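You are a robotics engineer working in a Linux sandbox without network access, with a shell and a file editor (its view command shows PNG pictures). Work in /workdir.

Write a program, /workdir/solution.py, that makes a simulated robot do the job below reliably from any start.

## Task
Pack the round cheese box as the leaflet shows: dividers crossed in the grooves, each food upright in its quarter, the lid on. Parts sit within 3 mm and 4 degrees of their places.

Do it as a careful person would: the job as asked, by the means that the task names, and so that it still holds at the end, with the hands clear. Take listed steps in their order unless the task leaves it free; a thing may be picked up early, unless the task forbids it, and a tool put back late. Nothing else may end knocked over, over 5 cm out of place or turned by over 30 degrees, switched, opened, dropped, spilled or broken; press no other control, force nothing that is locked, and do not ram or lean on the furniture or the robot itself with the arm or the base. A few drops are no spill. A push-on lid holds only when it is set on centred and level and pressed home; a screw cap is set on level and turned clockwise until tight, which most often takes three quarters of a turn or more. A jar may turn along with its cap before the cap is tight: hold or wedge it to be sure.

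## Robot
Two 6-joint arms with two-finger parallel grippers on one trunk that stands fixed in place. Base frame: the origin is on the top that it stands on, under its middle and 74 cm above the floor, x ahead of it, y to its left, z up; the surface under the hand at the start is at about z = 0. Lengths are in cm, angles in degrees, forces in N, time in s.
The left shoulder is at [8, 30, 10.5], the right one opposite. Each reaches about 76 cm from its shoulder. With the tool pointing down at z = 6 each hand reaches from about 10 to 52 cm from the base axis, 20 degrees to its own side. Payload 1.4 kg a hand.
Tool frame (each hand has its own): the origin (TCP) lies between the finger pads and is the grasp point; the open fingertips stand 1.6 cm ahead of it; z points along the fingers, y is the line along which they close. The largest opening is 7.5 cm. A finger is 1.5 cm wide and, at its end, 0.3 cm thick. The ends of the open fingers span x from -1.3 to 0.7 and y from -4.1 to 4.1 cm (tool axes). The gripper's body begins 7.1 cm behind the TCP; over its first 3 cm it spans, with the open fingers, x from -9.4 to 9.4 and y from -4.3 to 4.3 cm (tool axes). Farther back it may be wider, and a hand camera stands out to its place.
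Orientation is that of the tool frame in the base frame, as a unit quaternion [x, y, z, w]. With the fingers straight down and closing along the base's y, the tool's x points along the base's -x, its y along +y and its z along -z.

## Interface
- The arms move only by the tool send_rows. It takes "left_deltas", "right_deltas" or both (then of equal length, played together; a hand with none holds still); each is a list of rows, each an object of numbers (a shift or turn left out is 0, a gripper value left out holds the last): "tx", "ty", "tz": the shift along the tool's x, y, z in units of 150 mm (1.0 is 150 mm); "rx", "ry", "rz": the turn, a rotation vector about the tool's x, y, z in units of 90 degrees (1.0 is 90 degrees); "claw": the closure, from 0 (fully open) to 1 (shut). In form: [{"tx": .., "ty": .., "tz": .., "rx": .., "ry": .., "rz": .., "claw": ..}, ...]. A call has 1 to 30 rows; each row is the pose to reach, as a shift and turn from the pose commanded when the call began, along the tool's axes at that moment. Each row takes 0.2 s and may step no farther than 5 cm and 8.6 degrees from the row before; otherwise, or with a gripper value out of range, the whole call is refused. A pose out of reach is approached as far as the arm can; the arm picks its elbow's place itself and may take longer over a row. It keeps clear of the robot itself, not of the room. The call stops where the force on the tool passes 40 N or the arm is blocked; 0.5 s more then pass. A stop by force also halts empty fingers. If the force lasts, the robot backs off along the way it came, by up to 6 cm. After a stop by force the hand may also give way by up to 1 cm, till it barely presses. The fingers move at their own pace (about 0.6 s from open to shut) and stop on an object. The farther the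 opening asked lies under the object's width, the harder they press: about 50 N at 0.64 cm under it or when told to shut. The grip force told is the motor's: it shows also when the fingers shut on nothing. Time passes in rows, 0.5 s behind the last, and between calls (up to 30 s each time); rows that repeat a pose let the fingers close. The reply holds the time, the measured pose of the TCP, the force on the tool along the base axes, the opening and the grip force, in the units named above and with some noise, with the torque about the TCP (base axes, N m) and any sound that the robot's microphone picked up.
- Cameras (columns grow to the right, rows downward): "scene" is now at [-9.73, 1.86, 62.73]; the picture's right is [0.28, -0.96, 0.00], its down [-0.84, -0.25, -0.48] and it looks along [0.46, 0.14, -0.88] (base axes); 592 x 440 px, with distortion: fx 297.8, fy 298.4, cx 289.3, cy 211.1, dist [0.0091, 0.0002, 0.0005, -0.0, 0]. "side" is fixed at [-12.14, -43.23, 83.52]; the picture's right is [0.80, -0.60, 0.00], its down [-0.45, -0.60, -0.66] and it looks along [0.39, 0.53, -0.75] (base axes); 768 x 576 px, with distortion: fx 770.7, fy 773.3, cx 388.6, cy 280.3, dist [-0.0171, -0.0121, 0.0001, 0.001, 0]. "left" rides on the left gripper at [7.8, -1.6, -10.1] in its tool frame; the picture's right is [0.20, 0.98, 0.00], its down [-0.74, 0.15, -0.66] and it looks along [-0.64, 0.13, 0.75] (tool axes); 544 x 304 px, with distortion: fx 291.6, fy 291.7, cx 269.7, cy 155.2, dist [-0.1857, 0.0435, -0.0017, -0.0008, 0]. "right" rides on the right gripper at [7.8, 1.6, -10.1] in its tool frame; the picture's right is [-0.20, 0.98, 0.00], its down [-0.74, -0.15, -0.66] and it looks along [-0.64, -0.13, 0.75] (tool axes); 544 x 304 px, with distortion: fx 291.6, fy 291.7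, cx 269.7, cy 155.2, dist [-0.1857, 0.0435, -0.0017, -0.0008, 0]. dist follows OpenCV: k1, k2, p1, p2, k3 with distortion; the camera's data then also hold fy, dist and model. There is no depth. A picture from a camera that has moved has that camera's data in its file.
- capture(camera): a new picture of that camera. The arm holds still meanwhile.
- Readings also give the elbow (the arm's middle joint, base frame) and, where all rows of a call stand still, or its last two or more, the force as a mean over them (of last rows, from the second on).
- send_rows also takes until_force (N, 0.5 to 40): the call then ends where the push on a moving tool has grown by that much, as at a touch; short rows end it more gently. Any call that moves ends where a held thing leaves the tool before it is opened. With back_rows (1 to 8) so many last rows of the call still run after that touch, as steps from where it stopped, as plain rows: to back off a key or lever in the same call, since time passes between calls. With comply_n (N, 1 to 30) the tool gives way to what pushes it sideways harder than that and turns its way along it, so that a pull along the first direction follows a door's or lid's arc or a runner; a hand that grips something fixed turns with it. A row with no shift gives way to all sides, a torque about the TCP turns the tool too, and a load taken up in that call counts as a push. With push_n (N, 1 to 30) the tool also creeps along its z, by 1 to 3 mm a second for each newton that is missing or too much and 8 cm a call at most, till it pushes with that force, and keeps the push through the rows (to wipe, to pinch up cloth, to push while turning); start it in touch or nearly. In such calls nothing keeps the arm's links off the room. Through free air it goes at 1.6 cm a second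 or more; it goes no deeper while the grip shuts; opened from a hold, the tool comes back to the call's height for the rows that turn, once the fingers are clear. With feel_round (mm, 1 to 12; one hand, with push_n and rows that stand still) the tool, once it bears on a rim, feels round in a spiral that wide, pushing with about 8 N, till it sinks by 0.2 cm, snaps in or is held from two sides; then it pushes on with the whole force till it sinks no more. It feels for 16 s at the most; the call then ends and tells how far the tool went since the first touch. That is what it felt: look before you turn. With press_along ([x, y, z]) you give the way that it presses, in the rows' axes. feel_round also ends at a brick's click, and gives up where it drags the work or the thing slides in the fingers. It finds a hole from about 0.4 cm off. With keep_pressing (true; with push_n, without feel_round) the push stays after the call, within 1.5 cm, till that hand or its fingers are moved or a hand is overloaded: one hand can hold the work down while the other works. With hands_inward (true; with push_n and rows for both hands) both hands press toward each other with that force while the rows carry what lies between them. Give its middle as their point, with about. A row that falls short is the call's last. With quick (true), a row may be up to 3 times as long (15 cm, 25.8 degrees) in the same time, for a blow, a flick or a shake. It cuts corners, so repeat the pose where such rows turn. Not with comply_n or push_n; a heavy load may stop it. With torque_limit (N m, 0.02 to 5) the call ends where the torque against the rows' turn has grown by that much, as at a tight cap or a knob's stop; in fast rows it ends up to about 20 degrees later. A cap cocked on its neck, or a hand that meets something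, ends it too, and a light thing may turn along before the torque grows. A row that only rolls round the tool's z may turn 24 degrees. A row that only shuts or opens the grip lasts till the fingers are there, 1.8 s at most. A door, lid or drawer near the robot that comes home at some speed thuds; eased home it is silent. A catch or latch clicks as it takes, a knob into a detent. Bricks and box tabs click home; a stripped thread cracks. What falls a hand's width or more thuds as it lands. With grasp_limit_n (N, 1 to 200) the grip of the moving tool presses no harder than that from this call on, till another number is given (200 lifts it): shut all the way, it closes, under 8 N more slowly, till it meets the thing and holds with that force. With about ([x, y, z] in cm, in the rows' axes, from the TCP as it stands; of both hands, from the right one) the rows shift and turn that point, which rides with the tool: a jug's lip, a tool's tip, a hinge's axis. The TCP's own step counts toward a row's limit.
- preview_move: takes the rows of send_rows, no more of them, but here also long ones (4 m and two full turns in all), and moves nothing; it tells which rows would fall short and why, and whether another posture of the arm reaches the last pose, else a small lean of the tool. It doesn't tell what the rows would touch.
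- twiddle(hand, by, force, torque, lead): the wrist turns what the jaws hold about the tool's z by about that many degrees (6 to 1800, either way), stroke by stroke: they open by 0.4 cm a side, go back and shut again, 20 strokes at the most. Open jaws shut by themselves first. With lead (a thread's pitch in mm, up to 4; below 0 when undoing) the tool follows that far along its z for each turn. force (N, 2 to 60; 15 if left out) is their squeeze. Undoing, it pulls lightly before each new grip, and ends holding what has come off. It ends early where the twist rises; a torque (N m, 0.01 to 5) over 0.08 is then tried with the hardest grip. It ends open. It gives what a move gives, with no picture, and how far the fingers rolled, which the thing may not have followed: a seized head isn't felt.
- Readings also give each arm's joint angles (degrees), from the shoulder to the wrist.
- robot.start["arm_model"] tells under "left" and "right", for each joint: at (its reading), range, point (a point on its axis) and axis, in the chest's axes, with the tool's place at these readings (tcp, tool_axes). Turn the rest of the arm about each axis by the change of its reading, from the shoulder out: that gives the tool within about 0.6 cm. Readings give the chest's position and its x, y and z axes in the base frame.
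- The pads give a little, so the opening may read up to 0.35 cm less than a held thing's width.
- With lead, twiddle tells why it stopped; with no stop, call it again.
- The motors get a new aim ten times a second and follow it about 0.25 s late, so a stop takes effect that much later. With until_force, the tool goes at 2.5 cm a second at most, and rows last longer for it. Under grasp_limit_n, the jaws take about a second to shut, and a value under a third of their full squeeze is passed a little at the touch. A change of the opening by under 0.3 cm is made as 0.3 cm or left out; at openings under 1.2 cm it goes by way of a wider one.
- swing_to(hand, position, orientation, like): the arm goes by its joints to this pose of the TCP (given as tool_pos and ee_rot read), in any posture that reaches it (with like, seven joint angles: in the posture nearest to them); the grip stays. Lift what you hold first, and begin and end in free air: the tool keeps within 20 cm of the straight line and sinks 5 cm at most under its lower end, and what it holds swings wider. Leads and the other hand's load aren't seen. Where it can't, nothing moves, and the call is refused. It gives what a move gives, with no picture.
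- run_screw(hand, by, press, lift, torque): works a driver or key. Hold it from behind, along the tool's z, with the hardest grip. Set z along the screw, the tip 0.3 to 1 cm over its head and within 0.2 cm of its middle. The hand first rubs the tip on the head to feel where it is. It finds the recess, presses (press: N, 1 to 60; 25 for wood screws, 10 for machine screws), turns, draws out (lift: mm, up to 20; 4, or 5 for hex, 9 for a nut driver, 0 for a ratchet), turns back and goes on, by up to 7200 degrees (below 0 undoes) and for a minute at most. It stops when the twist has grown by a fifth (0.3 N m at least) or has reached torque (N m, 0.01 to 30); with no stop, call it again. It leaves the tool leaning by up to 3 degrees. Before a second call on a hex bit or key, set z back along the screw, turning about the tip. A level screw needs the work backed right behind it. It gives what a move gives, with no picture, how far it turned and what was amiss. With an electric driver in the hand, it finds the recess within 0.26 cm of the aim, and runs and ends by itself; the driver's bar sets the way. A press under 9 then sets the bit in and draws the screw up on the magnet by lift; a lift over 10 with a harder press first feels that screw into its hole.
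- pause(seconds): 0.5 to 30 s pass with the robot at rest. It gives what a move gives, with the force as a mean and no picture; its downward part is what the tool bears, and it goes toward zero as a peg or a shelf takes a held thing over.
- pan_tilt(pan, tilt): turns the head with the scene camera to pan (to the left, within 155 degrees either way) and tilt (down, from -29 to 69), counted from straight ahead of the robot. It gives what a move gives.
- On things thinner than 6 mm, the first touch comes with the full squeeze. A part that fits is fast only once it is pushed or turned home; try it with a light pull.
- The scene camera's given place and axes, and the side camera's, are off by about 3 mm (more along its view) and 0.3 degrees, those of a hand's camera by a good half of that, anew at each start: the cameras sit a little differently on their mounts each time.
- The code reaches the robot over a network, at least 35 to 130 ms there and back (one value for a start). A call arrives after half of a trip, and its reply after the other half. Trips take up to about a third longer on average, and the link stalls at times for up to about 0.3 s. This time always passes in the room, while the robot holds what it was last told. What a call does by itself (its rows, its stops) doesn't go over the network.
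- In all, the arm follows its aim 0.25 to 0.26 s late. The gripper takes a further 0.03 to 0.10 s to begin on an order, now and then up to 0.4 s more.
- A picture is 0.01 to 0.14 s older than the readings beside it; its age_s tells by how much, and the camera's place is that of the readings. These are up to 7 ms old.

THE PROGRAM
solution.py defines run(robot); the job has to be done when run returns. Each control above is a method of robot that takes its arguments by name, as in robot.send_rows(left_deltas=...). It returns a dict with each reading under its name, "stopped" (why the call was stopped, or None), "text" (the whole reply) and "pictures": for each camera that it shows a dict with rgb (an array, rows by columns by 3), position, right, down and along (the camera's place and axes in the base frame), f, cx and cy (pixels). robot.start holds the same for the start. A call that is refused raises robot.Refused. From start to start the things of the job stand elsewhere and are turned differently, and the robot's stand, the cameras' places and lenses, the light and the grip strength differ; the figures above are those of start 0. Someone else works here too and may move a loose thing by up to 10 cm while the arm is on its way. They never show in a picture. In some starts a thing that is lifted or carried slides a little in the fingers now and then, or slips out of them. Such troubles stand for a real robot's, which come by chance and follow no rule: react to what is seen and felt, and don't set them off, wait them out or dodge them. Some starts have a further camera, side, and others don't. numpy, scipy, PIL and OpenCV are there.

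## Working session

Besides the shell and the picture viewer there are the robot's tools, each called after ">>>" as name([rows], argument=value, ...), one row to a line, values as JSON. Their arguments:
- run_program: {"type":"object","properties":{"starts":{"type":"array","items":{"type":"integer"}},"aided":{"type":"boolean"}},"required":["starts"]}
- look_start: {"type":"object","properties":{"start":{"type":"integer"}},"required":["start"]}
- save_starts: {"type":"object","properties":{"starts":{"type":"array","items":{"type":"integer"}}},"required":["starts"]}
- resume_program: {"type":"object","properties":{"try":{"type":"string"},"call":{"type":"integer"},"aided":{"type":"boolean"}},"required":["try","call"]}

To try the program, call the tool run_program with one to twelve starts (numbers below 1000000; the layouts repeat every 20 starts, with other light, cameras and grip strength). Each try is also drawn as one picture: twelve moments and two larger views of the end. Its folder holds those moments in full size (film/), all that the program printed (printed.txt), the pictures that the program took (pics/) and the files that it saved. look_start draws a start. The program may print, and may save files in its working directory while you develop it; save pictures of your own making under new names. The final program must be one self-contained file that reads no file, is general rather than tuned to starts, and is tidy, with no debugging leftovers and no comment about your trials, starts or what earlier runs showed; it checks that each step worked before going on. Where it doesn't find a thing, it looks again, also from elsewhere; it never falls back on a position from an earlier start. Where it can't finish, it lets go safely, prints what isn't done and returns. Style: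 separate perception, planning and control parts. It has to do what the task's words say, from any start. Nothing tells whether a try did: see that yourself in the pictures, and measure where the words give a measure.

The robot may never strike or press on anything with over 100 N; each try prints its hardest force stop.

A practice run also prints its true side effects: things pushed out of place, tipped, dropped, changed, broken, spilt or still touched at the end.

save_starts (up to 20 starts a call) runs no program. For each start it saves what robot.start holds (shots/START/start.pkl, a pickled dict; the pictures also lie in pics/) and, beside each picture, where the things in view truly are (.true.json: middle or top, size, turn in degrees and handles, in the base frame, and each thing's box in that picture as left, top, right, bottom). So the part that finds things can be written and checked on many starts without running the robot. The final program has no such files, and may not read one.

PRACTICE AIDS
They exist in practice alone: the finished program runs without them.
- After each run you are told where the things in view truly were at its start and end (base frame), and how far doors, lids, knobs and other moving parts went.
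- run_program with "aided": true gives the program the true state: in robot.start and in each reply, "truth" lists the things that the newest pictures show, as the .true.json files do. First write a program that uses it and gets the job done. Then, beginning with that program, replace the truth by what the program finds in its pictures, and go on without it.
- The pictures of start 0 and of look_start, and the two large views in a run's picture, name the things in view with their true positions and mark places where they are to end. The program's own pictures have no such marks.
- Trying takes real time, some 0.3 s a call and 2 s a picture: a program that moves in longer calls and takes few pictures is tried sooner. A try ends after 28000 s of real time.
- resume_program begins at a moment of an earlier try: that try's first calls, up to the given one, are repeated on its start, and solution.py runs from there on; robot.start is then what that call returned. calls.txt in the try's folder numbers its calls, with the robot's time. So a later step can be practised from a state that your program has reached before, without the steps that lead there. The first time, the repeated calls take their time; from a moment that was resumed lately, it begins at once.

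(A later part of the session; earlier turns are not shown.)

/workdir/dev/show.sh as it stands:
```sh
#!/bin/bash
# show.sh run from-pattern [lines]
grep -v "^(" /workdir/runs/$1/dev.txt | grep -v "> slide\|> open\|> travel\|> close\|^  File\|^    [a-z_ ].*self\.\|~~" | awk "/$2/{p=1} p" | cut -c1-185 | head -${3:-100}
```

>>> run_program(starts=[67,61,62,64,65,66], aided=true)

```text
start 67: the program ran to its end; ended at 591 s after 285 calls; force stops 0; side effects: none; picture: runs/015_start67/film.png
truly, at the start (base frame, cm): round cheese box middle [27.7, 30.7, 2.8], turned -101.0 degrees; notched divider middle [34.2, 6.4, 2.6], turned -92.0 degrees; notched divider middle [38.7, 6.3, 2.6], turned -92.0 degrees; waxed cheddar truckle middle [17.9, 1.9, 2.3], turned -92.0 degrees; cracker stack middle [18.1, 11.9, 2.5], turned -92.0 degrees; herb goat cheese middle [26.5, 1.6, 2.2], turned -92.0 degrees; fig chutney jar middle [26.8, 11.6, 2.6], turned -92.0 degrees; round box lid middle [29.0, 54.7, 2.4], turned -86.0 degrees; picnic cheese box leaflet middle [54.7, 27.9, 13.3], turned -91.0 degrees; picnic tray middle [27.5, 6.6, 1.0], turned -92.0 degrees; lid tray middle [29.0, 54.7, 0.6], turned -86.0 degrees
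truly, at the end (base frame, cm): round cheese box middle [27.7, 30.7, 2.8], turned -101.0 degrees; notched divider middle [27.7, 30.7, 2.7], turned 79.0 degrees; waxed cheddar truckle middle [30.2, 27.0, 2.4], turned -78.0 degrees; cracker stack middle [31.5, 33.3, 2.6], turned -1.0 degrees; herb goat cheese middle [25.2, 34.5, 2.3], turned -73.0 degrees; fig chutney jar middle [23.9, 28.1, 2.7], turned 83.0 degrees; round box lid middle [27.8, 30.8, 6.4], turned -118.0 degrees; lid tray middle [29.0, 54.7, 0.6], turned -86.0 degrees; green napkin middle [17.9, 99.6, 2.0], its own corners [[8.5, 95.9, 0.1], [13.8, 106.7, 0.1], [15.7, 103.2, 2.9], [27.3, 89.1, 0.1]], 25% lying open
Setback: the divider with its notch up slipped out
Setback: the goat cheese slipped out
Setback: the jar slipped out
Setback: the right hand was stopped: out of reach
Setback: the lid slipped out
A 0.03/-0.11/0.7 B 0.03/0.02/0.0 ch 0.13/0.00/0.0 cr 0.05/0.00/0.0 go 0.10/0.00/0.0 ja 0.11/0.00/0.0 li 0.03/-0.01/0.4 t590 cpu85 pics94 calls285

start 61: the program ran to its end; ended at 521 s after 254 calls; force stops 0; side effects: none; picture: runs/015_start61/film.png
truly, at the start (base frame, cm): round cheese box middle [31.4, 9.9, 2.8], turned -83.0 degrees; notched divider middle [39.0, -14.5, 2.6], turned -74.0 degrees; notched divider middle [43.3, -13.3, 2.6], turned -74.0 degrees; waxed cheddar truckle middle [24.9, -23.9, 2.3], turned -74.0 degrees; cracker stack middle [22.1, -14.3, 2.5], turned -74.0 degrees; herb goat cheese middle [33.2, -21.4, 2.2], turned -74.0 degrees; fig chutney jar middle [30.4, -11.8, 2.6], turned -74.0 degrees; round box lid middle [34.7, 37.0, 2.4], turned -89.0 degrees; lid tray middle [34.7, 37.0, 0.6], turned -89.0 degrees; picnic tray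 middle [32.6, -16.4, 1.0], turned -74.0 degrees; picnic cheese box leaflet middle [61.4, 10.8, 13.3], turned -93.0 degrees
truly, at the end (base frame, cm): round cheese box middle [31.2, 9.9, 2.8], turned -83.0 degrees; notched divider middle [31.2, 9.9, 2.7], turned -83.0 degrees; notched divider middle [31.3, 9.8, 2.7], turned -173.0 degrees; waxed cheddar truckle middle [34.7, 7.0, 2.4], turned 15.0 degrees; cracker stack middle [34.0, 13.5, 2.6], turned -6.0 degrees; herb goat cheese middle [27.6, 12.5, 2.3], turned -3.0 degrees; fig chutney jar middle [28.4, 6.3, 2.7], turned -58.0 degrees; round box lid middle [31.3, 9.9, 6.4], turned -144.0 degrees; picnic tray middle [32.6, -16.4, 1.0], turned -74.0 degrees; green napkin middle [22.9, 79.6, 2.0], its own corners [[13.5, 75.9, 0.1], [18.8, 86.7, 0.1], [20.7, 83.2, 2.9], [32.3, 69.1, 0.1]], 25% lying open
Setback: the divider with its notch down slipped out
Setback: the cheddar slipped out
Setback: the crackers slipped out
A 0.02/-0.14/0.4 B 0.02/0.03/0.1 ch 0.14/0.00/0.0 cr 0.04/0.00/0.0 go 0.05/0.00/0.0 ja 0.08/0.01/0.0 li 0.08/0.13/0.3 t521 cpu78 pics84 calls254

start 62: the program ran to its end; ended at 225 s after 105 calls; force stops 0; side effects: none; picture: runs/015_start62/film.png
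truly, at the start (base frame, cm): round cheese box middle [27.7, 15.6, 2.8], turned -87.0 degrees; notched divider middle [35.5, -12.6, 2.6], turned -89.0 degrees; notched divider middle [40.0, -12.5, 2.6], turned -89.0 degrees; waxed cheddar truckle middle [19.4, -17.8, 2.3], turned -89.0 degrees; cracker stack middle [19.3, -7.8, 2.5], turned -89.0 degrees; herb goat cheese middle [28.1, -17.7, 2.2], turned -89.0 degrees; fig chutney jar middle [28.0, -7.7, 2.6], turned -89.0 degrees; round box lid middle [28.6, 40.5, 2.4], turned -93.0 degrees; lid tray middle [28.6, 40.5, 0.6], turned -93.0 degrees; picnic cheese box leaflet middle [54.8, 13.1, 13.3], turned -91.0 degrees; picnic tray middle [28.8, -12.6, 1.0], turned -89.0 degrees
truly, at the end (base frame, cm): round cheese box middle [27.6, 15.7, 2.8], turned -87.0 degrees; notched divider middle [37.4, -20.7, 1.8], turned 102.0 degrees; notched divider middle [40.0, -12.5, 2.6], turned -89.0 degrees; waxed cheddar truckle middle [19.4, -17.8, 2.3], turned -89.0 degrees; cracker stack middle [19.3, -7.8, 2.5], turned -89.0 degrees; herb goat cheese middle [28.1, -17.7, 2.2], turned -89.0 degrees; fig chutney jar middle [28.0, -7.7, 2.6], turned -89.0 degrees; round box lid middle [28.6, 40.5, 2.4], turned -93.0 degrees; green napkin middle [17.9, 84.6, 2.0], its own corners [[8.5, 80.9, 0.1], [13.8, 91.7, 0.1], [15.7, 88.2, 2.9], [27.3, 74.1, 0.1]], 25% lying open; picnic tray middle [28.8, -12.6, 1.0], turned -89.0 degrees
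Setback: the divider with its notch up slipped out
Setback: the divider with its notch up did not go into its grooves
Setback: the divider with its notch up can't be brought to its place
Setback: the divider with its notch up can't be brought to its place
Setback: the divider with its notch up can't be brought to its place
Setback: the divider with its notch up can't be brought to its place
Setback: the divider with its notch up can't be brought to its place
Setback: the divider with its notch up can't be brought to its place
Setback: the divider with its notch up can't be brought to its place
Setback: the divider with its notch up can't be brought to its place
Setback: the divider with its notch up can't be brought to its place
Setback: the divider with its notch up can't be brought to its place
Setback: the divider with its notch up can't be brought to its place
Setback: the divider with its notch up can't be brought to its place
Not done: divider with its notch up, divider with its notch down, cheddar, crackers, goat cheese, jar, lid
 t225 cpu47 pics42 calls105

start 64: the program ran to its end; ended at 528 s after 206 calls; force stops 0; side effects: none; picture: runs/015_start64/film.png
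truly, at the start (base frame, cm): round cheese box middle [27.4, 16.6, 2.8], turned -97.0 degrees; notched divider middle [34.2, -12.2, 2.6], turned -93.0 degrees; notched divider middle [38.7, -12.4, 2.6], turned -93.0 degrees; waxed cheddar truckle middle [17.7, -16.4, 2.3], turned -93.0 degrees; cracker stack middle [18.2, -6.5, 2.5], turned -93.0 degrees; herb goat cheese middle [26.4, -16.9, 2.2], turned -93.0 degrees; fig chutney jar middle [26.9, -6.9, 2.6], turned -93.0 degrees; round box lid middle [28.0, 41.8, 2.4], turned -89.0 degrees; lid tray middle [28.0, 41.8, 0.6], turned -89.0 degrees; picnic cheese box leaflet middle [55.9, 14.3, 13.3], turned -92.0 degrees; picnic tray middle [27.5, -11.9, 1.0], turned -93.0 degrees
truly, at the end (base frame, cm): round cheese box middle [32.1, 15.8, 2.8], turned -97.0 degrees; notched divider middle [32.2, 15.7, 2.7], turned -97.0 degrees; notched divider middle [41.0, -12.4, 1.7], turned -69.0 degrees; waxed cheddar truckle middle [17.7, -16.4, 2.3], turned -93.0 degrees; cracker stack middle [18.2, -6.5, 2.5], turned -93.0 degrees; herb goat cheese middle [26.4, -16.9, 2.2], turned -93.0 degrees; fig chutney jar middle [26.9, -6.9, 2.6], turned -93.0 degrees; round box lid middle [28.0, 41.8, 2.4], turned -89.0 degrees; green napkin middle [17.9, 84.6, 2.0], its own corners [[8.5, 80.9, 0.1], [13.8, 91.7, 0.1], [15.7, 88.2, 2.9], [27.3, 74.1, 0.1]], 25% lying open; picnic tray middle [27.5, -11.9, 1.0], turned -93.0 degrees; lid tray middle [28.0, 41.8, 0.6], turned -89.0 degrees
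Setback: the divider with its notch down is not where it was expected
Setback: the divider with its notch down is not where it was expected
Setback: the divider with its notch down slipped out
Setback: the fingers did not get hold of the divider with its notch down
Setback: no hand can get at the divider with its notch down
Setback: no hand can get at the divider with its notch down
Setback: the divider with its notch down is not where it was expected
Setback: the divider with its notch down did not go into its grooves
Setback: the divider with its notch down can't be brought to its place
Setback: the divider with its notch down can't be brought to its place
Setback: the divider with its notch down can't be brought to its place
Setback: the divider with its notch down can't be brought to its place
Setback: the divider with its notch down can't be brought to its place
Setback: the divider with its notch down can't be brought to its place
Not done: divider with its notch down, cheddar, crackers, goat cheese, jar, lid
A 0.04/0.05/0.1 t528 cpu86 pics73 calls206

start 65: the program ran to its end; ended at 562 s after 189 calls; force stops 0; side effects: none; picture: runs/015_start65/film.png
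truly, at the start (base frame, cm): round cheese box middle [33.3, 9.4, 2.8], turned -100.0 degrees; notched divider middle [40.2, -14.5, 2.6], turned -85.0 degrees; notched divider middle [44.6, -14.1, 2.6], turned -85.0 degrees; waxed cheddar truckle middle [24.4, -20.8, 2.3], turned -85.0 degrees; cracker stack middle [23.6, -10.8, 2.5], turned -85.0 degrees; herb goat cheese middle [33.1, -20.1, 2.2], turned -85.0 degrees; fig chutney jar middle [32.3, -10.1, 2.6], turned -85.0 degrees; round box lid middle [33.3, 36.2, 2.4], turned -95.0 degrees; lid tray middle [33.3, 36.2, 0.6], turned -95.0 degrees; picnic tray middle [33.5, -15.0, 1.0], turned -85.0 degrees; picnic cheese box leaflet middle [61.9, 10.2, 13.3], turned -91.0 degrees
truly, at the end (base frame, cm): round cheese box middle [39.4, 14.7, 2.8], turned -102.0 degrees; notched divider middle [39.4, 14.8, 2.7], turned -102.0 degrees; notched divider middle [44.6, -14.1, 2.6], turned -85.0 degrees; waxed cheddar truckle middle [24.4, -20.8, 2.3], turned -85.0 degrees; cracker stack middle [23.6, -10.8, 2.5], turned -85.0 degrees; herb goat cheese middle [33.1, -20.1, 2.2], turned -85.0 degrees; fig chutney jar middle [32.3, -10.1, 2.6], turned -85.0 degrees; round box lid middle [33.3, 36.2, 2.4], turned -95.0 degrees; picnic tray middle [33.5, -15.0, 1.0], turned -85.0 degrees; green napkin middle [22.9, 79.6, 2.0], its own corners [[13.5, 75.9, 0.1], [18.8, 86.7, 0.1], [20.7, 83.2, 2.9], [32.3, 69.1, 0.1]], 25% lying open
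Setback: the divider with its notch up slipped out
Setback: the divider with its notch down is not where it was expected
Setback: the divider with its notch down is not where it was expected
Setback: the divider with its notch down is not where it was expected
Setback: the divider with its notch down is not where it was expected
Setback: the divider with its notch down is not where it was expected
Setback: the divider with its notch down is not where it was expected
Setback: the divider with its notch down is not where it was expected
Setback: the divider with its notch down is not where it was expected
Setback: the divider with its notch down is not where it was expected
Setback: the divider with its notch down is not where it was expected
Setback: the divider with its notch down is not where it was expected
Setback: the divider with its notch down is not where it was expected
Setback: the divider with its notch down is not where it was expected
Not done: divider with its notch down, cheddar, crackers, goat cheese, jar, lid
A 0.04/-0.06/0.6 t562 cpu44 pics55 calls189

start 66: the program ran to its end; ended at 672 s after 308 calls; force stops 0; side effects: none; picture: runs/015_start66/film.png
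truly, at the start (base frame, cm): round cheese box middle [30.4, 9.6, 2.8], turned -90.0 degrees; notched divider middle [39.9, -16.2, 2.6], turned -90.0 degrees; notched divider middle [44.4, -16.2, 2.6], turned -90.0 degrees; waxed cheddar truckle middle [23.7, -21.4, 2.3], turned -90.0 degrees; cracker stack middle [23.6, -11.4, 2.5], turned -90.0 degrees; herb goat cheese middle [32.4, -21.3, 2.2], turned -90.0 degrees; fig chutney jar middle [32.3, -11.3, 2.6], turned -90.0 degrees; round box lid middle [33.1, 34.3, 2.4], turned -84.0 degrees; lid tray middle [33.1, 34.3, 0.6], turned -84.0 degrees; picnic tray middle [33.2, -16.3, 1.0], turned -90.0 degrees; picnic cheese box leaflet middle [60.6, 10.1, 13.3], turned -93.0 degrees
truly, at the end (base frame, cm): round cheese box middle [30.5, 9.6, 2.8], turned -90.0 degrees; notched divider middle [30.6, 9.6, 2.7], turned -90.0 degrees; notched divider middle [30.6, 9.7, 2.7], turned -180.0 degrees; waxed cheddar truckle middle [33.7, 6.4, 2.4], turned -67.0 degrees; cracker stack middle [33.8, 12.9, 2.6], turned -56.0 degrees; herb goat cheese middle [27.3, 12.9, 2.3], turned -24.0 degrees; fig chutney jar middle [27.3, 6.4, 2.7], turned -73.0 degrees; round box lid middle [30.6, 9.7, 6.4], turned -137.0 degrees; picnic tray middle [33.2, -16.3, 1.0], turned -90.0 degrees; green napkin middle [22.9, 79.6, 2.0], its own corners [[13.5, 75.9, 0.1], [18.8, 86.7, 0.1], [20.7, 83.2, 2.9], [32.3, 69.1, 0.1]], 25% lying open
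Setback: the divider with its notch up slipped out
Setback: the cheddar slipped out
Setback: the crackers slipped out
Setback: the left hand was stopped: stopped in row 9 (left hand): the held thing left the tool; the commanded pose is now the measured one
A 0.03/-0.12/0.4 B 0.01/0.04/0.2 ch 0.15/0.00/0.0 cr 0.01/0.00/0.0 go 0.20/0.00/0.0 ja 0.06/0.01/0.0 li 0.07/0.03/0.3 t672 cpu94 pics99 calls308
```

```bash
cd /workdir/dev; ./show.sh 015_start62 "SABOTAGE A" 150 | grep -v "obs box ok\|settle\|> work\|> withdraw" | cut -c1-175 | head -112
```

```text
  SABOTAGE A
   #33 t92 r 2 rows  0.84 rd [35.40 -14.73 11.49]y113.8 p19.5 r-11.7 F [2 0 0] w 1.22 0.0  
  SETBACK the divider with its notch up slipped out
 > survey
   #34 t98 r 27 rows   rd [29.59 -29.39 31.37]y-0.5 p54.4 r0.9 F [1 -1 -0] w 1.22 0.1  
  PIC 11 scene #35
    obs A ok n142 q0.82 c0.76 off [-0.04 -0.02 0.05] [0.1 -0.0 0.2] est [28.50 6.09 2.60] tilt0.0 yaw21.7 err [0.00 0.58 -0.99] tilt9
    DISCOVER A [35.14 -12.77 2.60][-0.00 -0.00 1.00] est [28.50 6.09 2.60] tilt0.0 yaw21.7 err [0.00 0.58 -0.99] tilt9
 > pack A
  > pick A
   > examine A
     #36 t108 r 19 rows  0.0 rd [32.17 -14.38 13.82]y61.0 p9.5 r-1.2 F [-1 -0 0] w 7.5 0.0  
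    PIC 12 right #37
      obs A ok n47 q1.00 cnan off [0.17 -0.17 -0.10] [-2.1 0.5 -0.0] est [28.67 14.49 0.10] tilt34.9 yaw-5.6 err [0.16 8.98 -3.49] tilt9
      DISCOVER A [43.55 -12.51 0.11][-0.56 0.10 0.82] est [28.67 14.49 0.10] tilt34.9 yaw-5.6 err [0.16 8.98 -3.49] tilt9
     #38 t116 r 16 rows  0.0 rd [28.92 -10.36 13.25]y-0.3 p18.3 r3.3 F [2 0 -2] w 7.5 0.1  
    PIC 13 right #39
      obs A out of view
      obs A ok n76 q0.93 c0.65 off [0.25 0.01 -0.27] [0.1 -0.4 0.0] est [28.88 10.75 0.55] tilt41.9 yaw22.7 err [0.37 5.25 -3.04] tilt9
      DISCOVER A [39.81 -12.89 0.56][-0.61 -0.27 0.74] est [28.88 10.75 0.55] tilt41.9 yaw22.7 err [0.37 5.25 -3.04] tilt9
     #40 t125 r 24 rows  0.0 rd [34.87 -14.58 14.09]y100.3 p2.4 r-3.1 F [-1 -1 -2] w 7.5 0.2  
    PIC 14 right #41
      obs A FAIL n109 q0.22 c0.31 off [0.55 1.01 -1.36] [0.1 -9.2 -3.8] est [28.88 10.75 0.55] tilt41.9 yaw22.7 err [0.37 5.25 -3.04] tilt9
      obs A ok n65 q0.94 c0.83 off [0.16 -0.00 -0.06] [-0.1 1.4 0.0] est [33.64 7.79 2.18] tilt10.5 yaw19.6 err [5.13 2.28 -1.41] tilt9
      DISCOVER A [37.08 -17.79 2.19][-0.14 -0.12 0.98] est [33.64 7.79 2.18] tilt10.5 yaw19.6 err [5.13 2.28 -1.41] tilt9
     #42 t133 r 16 rows  0.0 rd [34.22 -12.38 14.31]y27.4 p1.9 r0.5 F [0 -1 0] w 7.5 0.0  
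     #43 t137 r 16 rows  0.0 rd [33.05 -8.85 14.26]y-39.7 p1.2 r4.1 F [0 -1 -1] w 7.5 0.0  
    PIC 15 right #44
      obs A ok n106 q0.62 c0.77 off [-0.86 -0.22 -0.56] [-1.1 -4.1 -0.6] est [33.31 7.70 1.41] tilt9.1 yaw18.2 err [4.80 2.20 -2.18] tilt9
   > take A right [1.80 0.00 3.69]y0.0 p30.0 r0.0  6.1143122918563755
     #45 t142 r 18 rows  0.0 rd [34.51 -13.04 11.59]y42.0 p14.9 r-5.8 F [2 0 1] w 7.5 0.1  
     #46 t146 r 18 rows  0.0 rd [35.15 -14.69 9.69]y118.4 p27.1 r-15.1 F [-2 -0 -2] w 7.5 0.1  
    PIC 16 right #47
      obs B FAIL n86 q0.89 c0.28 off [0.00 0.00 -0.01] [-0.1 0.0 -0.1] est [28.75 10.97 2.57] tilt0.0 yaw-2.2 err [0.08 0.07 -0.02] tilt180
      obs lid FAIL n251 q0.37 c0.63 off [-0.01 0.03 -0.02] [-0.0 -0.1 -0.0] est [-24.78 2.12 2.41] tilt0.1 err [0.05 -0.01 0.01] tilt0
      obs A ok n77 q0.65 c0.65 off [0.24 -0.45 0.58] [-0.1 -0.7 0.6] est [33.36 7.90 2.41] tilt9.6 yaw-161.7 err [4.85 2.38 -1.19] tilt9
     #48 t148 r 4 rows  0.6799999999999999 rd [35.85 -14.84 8.00]y118.2 p25.6 r-14.8 F [-4 -0 -3] w 3.4 0.2  
    PIC 17 right #49
      obs lid FAIL n95 q0.18 c0.50 off [0.00 -0.04 0.06] [0.0 0.1 0.0] est [-24.78 2.12 2.40] tilt0.1 err [0.05 0.01 0.01] tilt0
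      obs A FAIL n91 q0.39 c0.56 off [-0.14 -0.06 0.04] [0.1 0.1 0.3] est [33.35 7.90 2.40] tilt9.6 yaw-161.8 err [4.85 2.38 -1.20] tilt9
      obs A ok n101 q0.51 c0.40 off [1.42 0.02 0.27] [0.1 0.4 0.2] est [32.01 7.39 2.58] tilt9.7 yaw-161.6 err [3.51 1.87 -1.03] tilt9
      #50 t150 r 4 rows   rd [35.07 -13.42 8.01]y118.4 p25.9 r-14.0 F [1 0 -1] w 2.44 0.0  
     #51 t153 r 9 rows   rd [35.67 -13.15 4.83]y118.4 p25.9 r-14.9 F [0 -1 1] w 2.44 0.0  
     #52 t155 r 7 rows {'grasp_limit_n': 40} 1.0 rd [35.65 -13.15 4.65]y118.3 p25.9 r-14.7 F [-1 -0 0] w 0.32 35.5  
     #53 t156 r 1 rows   rd [35.65 -13.15 4.65]y118.3 p25.9 r-14.7 F [-2 -0 -1] w 0.32 35.9  
   #54 t159 r 9 rows   rd [35.44 -13.25 11.88]y118.2 p26.1 r-14.4 F [-1 -0 -2] w 0.32 36.0  
  PIC 18 right #55
    obs A ok n41 q0.60 c0.45 off [0.30 -0.05 -0.01] [-0.1 -4.5 -0.0] est [31.94 7.13 9.69] tilt8.4 yaw-161.3 err [3.52 1.20 -0.22] tilt9
  > place_divider A [0.00 0.00 0.00]y-0.0 p0.0 r180.0
   > carry A [27.63 15.42 0.49]y-87.2 p-0.0 r-179.9 box
     #56 t165 r 25 rows   rd [26.79 19.32 12.48]y94.8 p32.8 r-2.9 F [-2 -5 -2] w 0.32 35.6  
    PIC 19 right #57
      obs A ok n40 q0.60 c0.86 off [0.02 -0.05 0.08] [-0.0 -1.4 -0.0] est [-0.01 0.28 9.46] tilt1.0 yaw-179.6 err [3.59 0.10 -0.34] tilt2
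   PIC 20 scene #58
     obs goat FAIL n25 q0.02 c0.28 off [-0.00 -0.01 0.01] [0.0 -0.0 -0.0] est [33.32 -1.28 2.18] tilt0.1 err [0.04 -0.05 -0.03] tilt0
   > line_up A [0.00 0.00 0.00]y-0.0 p0.0 r180.0
     #59 t167 r 3 rows   rd [26.52 19.36 10.43]y94.3 p32.1 r-1.9 F [2 4 2] w 0.32 36.0  
    PIC 21 right #60
      obs A ok n39 q0.46 c0.94 off [0.08 -0.03 0.05] [-0.0 -1.9 -0.0] est [0.00 0.03 7.41] tilt0.1 yaw-179.8 err [3.61 0.04 -0.29] tilt2
    PIC 22 scene #61
      obs goat FAIL n23 q0.02 c0.26 off [0.00 0.01 -0.01] [-0.0 0.0 0.0] est [33.31 -1.29 2.18] tilt0.1 err [0.03 -0.05 -0.03] tilt0
      obs A ok n82 q0.59 c0.68 off [-0.29 -0.03 0.23] [-0.0 -1.0 -0.1] est [0.24 0.03 7.50] tilt0.4 yaw-179.8 err [3.84 0.04 -0.20] tilt2
      #62 t170 r 2 rows   rd [26.44 19.42 10.52]y94.1 p31.7 r-1.6 F [-2 -5 -3] w 0.32 36.2  
      #63 t170 r 2 rows   rd [26.52 19.56 10.52]y94.1 p31.7 r-1.6 F [-1 -4 -2] w 0.32 35.5  
    #64 t172 r 6 rows   rd [26.58 19.88 10.22]y94.5 p33.0 r-2.4 F [0 2 4] w 0.32 35.6  
   PIC 23 right #65
     obs A ok n40 q0.53 c0.77 off [0.10 -0.01 0.01] [-0.0 -1.7 -0.1] est [-0.34 0.14 7.25] tilt1.7 yaw-179.8 err [3.76 0.03 -0.25] tilt4
   > line_up A [0.00 0.00 0.00]y-0.0 p0.0 r180.0
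     #66 t174 r 2 rows   rd [26.46 19.67 10.29]y94.0 p32.1 r-1.7 F [-2 -5 -2] w 0.32 35.6  
    PIC 24 right #67
      obs A ok n41 q0.57 c0.78 off [0.10 -0.02 -0.10] [-0.0 -1.1 -0.0] est [-0.10 0.01 7.39] tilt0.5 yaw180.0 err [3.81 0.01 -0.21] tilt2
    PIC 25 scene #68
      obs goat FAIL n17 q0.00 cnan off [-0.00 -0.00 0.00] [-0.0 -0.0 0.0] est [33.30 -1.30 2.18] tilt0.1 err [0.03 -0.04 -0.04] tilt0
      obs A ok n81 q0.57 c0.64 off [-0.17 0.04 0.24] [0.1 -1.7 -0.1] est [-0.01 0.01 7.43] tilt0.9 yaw180.0 err [3.90 0.01 -0.16] tilt2
      #69 t176 r 2 rows   rd [26.44 19.70 10.34]y93.7 p31.3 r-1.2 F [-2 -4 -1] w 0.32 36.1  
      #70 t177 r 2 rows   rd [26.48 19.72 10.38]y93.8 p31.3 r-1.2 F [0 0 1] w 0.32 36.0  
      #71 t178 r 2 rows   rd [26.47 19.73 10.39]y93.8 p31.3 r-1.4 F [2 3 3] w 0.32 35.7  
      #72 t179 r 2 rows   rd [26.48 19.71 10.37]y93.9 p31.4 r-1.5 F [2 3 2] w 0.32 35.2  
      #73 t180 r 2 rows   rd [26.42 19.59 10.37]y93.9 p31.2 r-1.6 F [-1 -4 0] w 0.32 35.7  
    #74 t182 r 6 rows   rd [26.46 19.63 10.07]y94.1 p31.9 r-2.1 F [1 1 5] w 0.32 35.9  
   PIC 26 right #75
     obs A ok n40 q0.59 c0.96 off [0.21 -0.01 -0.11] [-0.1 -2.4 -0.1] est [0.04 -0.03 7.21] tilt1.0 yaw180.0 err [3.95 0.07 -0.29] tilt4
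   > line_up A [0.00 0.00 0.00]y-0.0 p0.0 r180.0
     #76 t184 r 2 rows   rd [26.44 19.65 10.18]y94.2 p31.0 r-1.7 F [-3 -5 -1] w 0.32 35.6  
    PIC 27 right #77
      obs A ok n41 q0.54 c0.97 off [0.18 -0.01 -0.10] [-0.0 -2.3 -0.0] est [0.02 0.00 7.34] tilt0.2 yaw-179.9 err [3.92 -0.00 -0.16] tilt3
    PIC 28 scene #78
      obs A ok n90 q0.58 c0.64 off [0.08 -0.06 -0.07] [0.0 -3.5 -0.0] est [0.04 -0.00 7.36] tilt0.8 yaw-179.8 err [3.95 -0.01 -0.14] tilt3
      #79 t186 r 2 rows   rd [26.45 19.71 10.24]y93.9 p30.3 r-1.2 F [-1 -5 -0] w 0.32 36.1  
    #80 t188 r 5 rows   rd [26.41 19.67 9.78]y94.2 p31.0 r-1.9 F [2 1 4] w 0.32 36.0  
   PIC 29 right #81
     obs A ok n39 q0.57 c0.96 off [0.36 -0.01 -0.30] [-0.1 -4.1 -0.1] est [-0.12 -0.02 6.66] tilt4.8 yaw-179.9 err [3.69 -0.02 -0.63] tilt7
   SETBACK the divider with its notch up did not go into its grooves
   #82 t190 r 5 rows   rd [26.26 19.41 11.76]y93.9 p29.4 r-1.3 F [-4 -10 -4] w 0.32 36.3  
 > pack A
   #83 t191 r 2 rows   rd [26.23 19.23 11.93]y93.7 p28.4 r-0.9 F [-1 -5 -2] w 0.32 35.1  
  PIC 30 right #84
    obs A out of view
  > pass_on A
   SETBACK the divider with its notch up can't be brought to its place
   #85 t193 r 2 rows   rd [26.18 19.05 11.94]y93.4 p27.7 r-0.2 F [-3 -9 -4] w 0.32 35.4  
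 > pack A
   #86 t194 r 2 rows   rd [26.10 18.97 11.68]y93.2 p26.8 r0.2 F [3 6 3] w 0.32 35.8  
  PIC 31 right #87
    obs A out of view
  > pass_on A
   SETBACK the divider with its notch up can't be brought to its place
   #88 t196 r 2 rows   rd [26.09 18.81 12.16]y93.1 p26.5 r0.4 F [-4 -9 -3] w 0.32 35.7  
 > pack A
  PIC 32 right #89
    obs A out of view
  > pass_on A
```

```bash
cd /workdir; ls; wc -l src/*.py
```

```text
dev
pics
runs
shots
solution.py
src
src_v1
src_v2
start0
  128 src/p0_geometry.py
  500 src/p1_models.py
  577 src/p2_perception.py
  254 src/p3_planning.py
  116 src/p4_control.py
  464 src/p5_job.py
 2039 total
```

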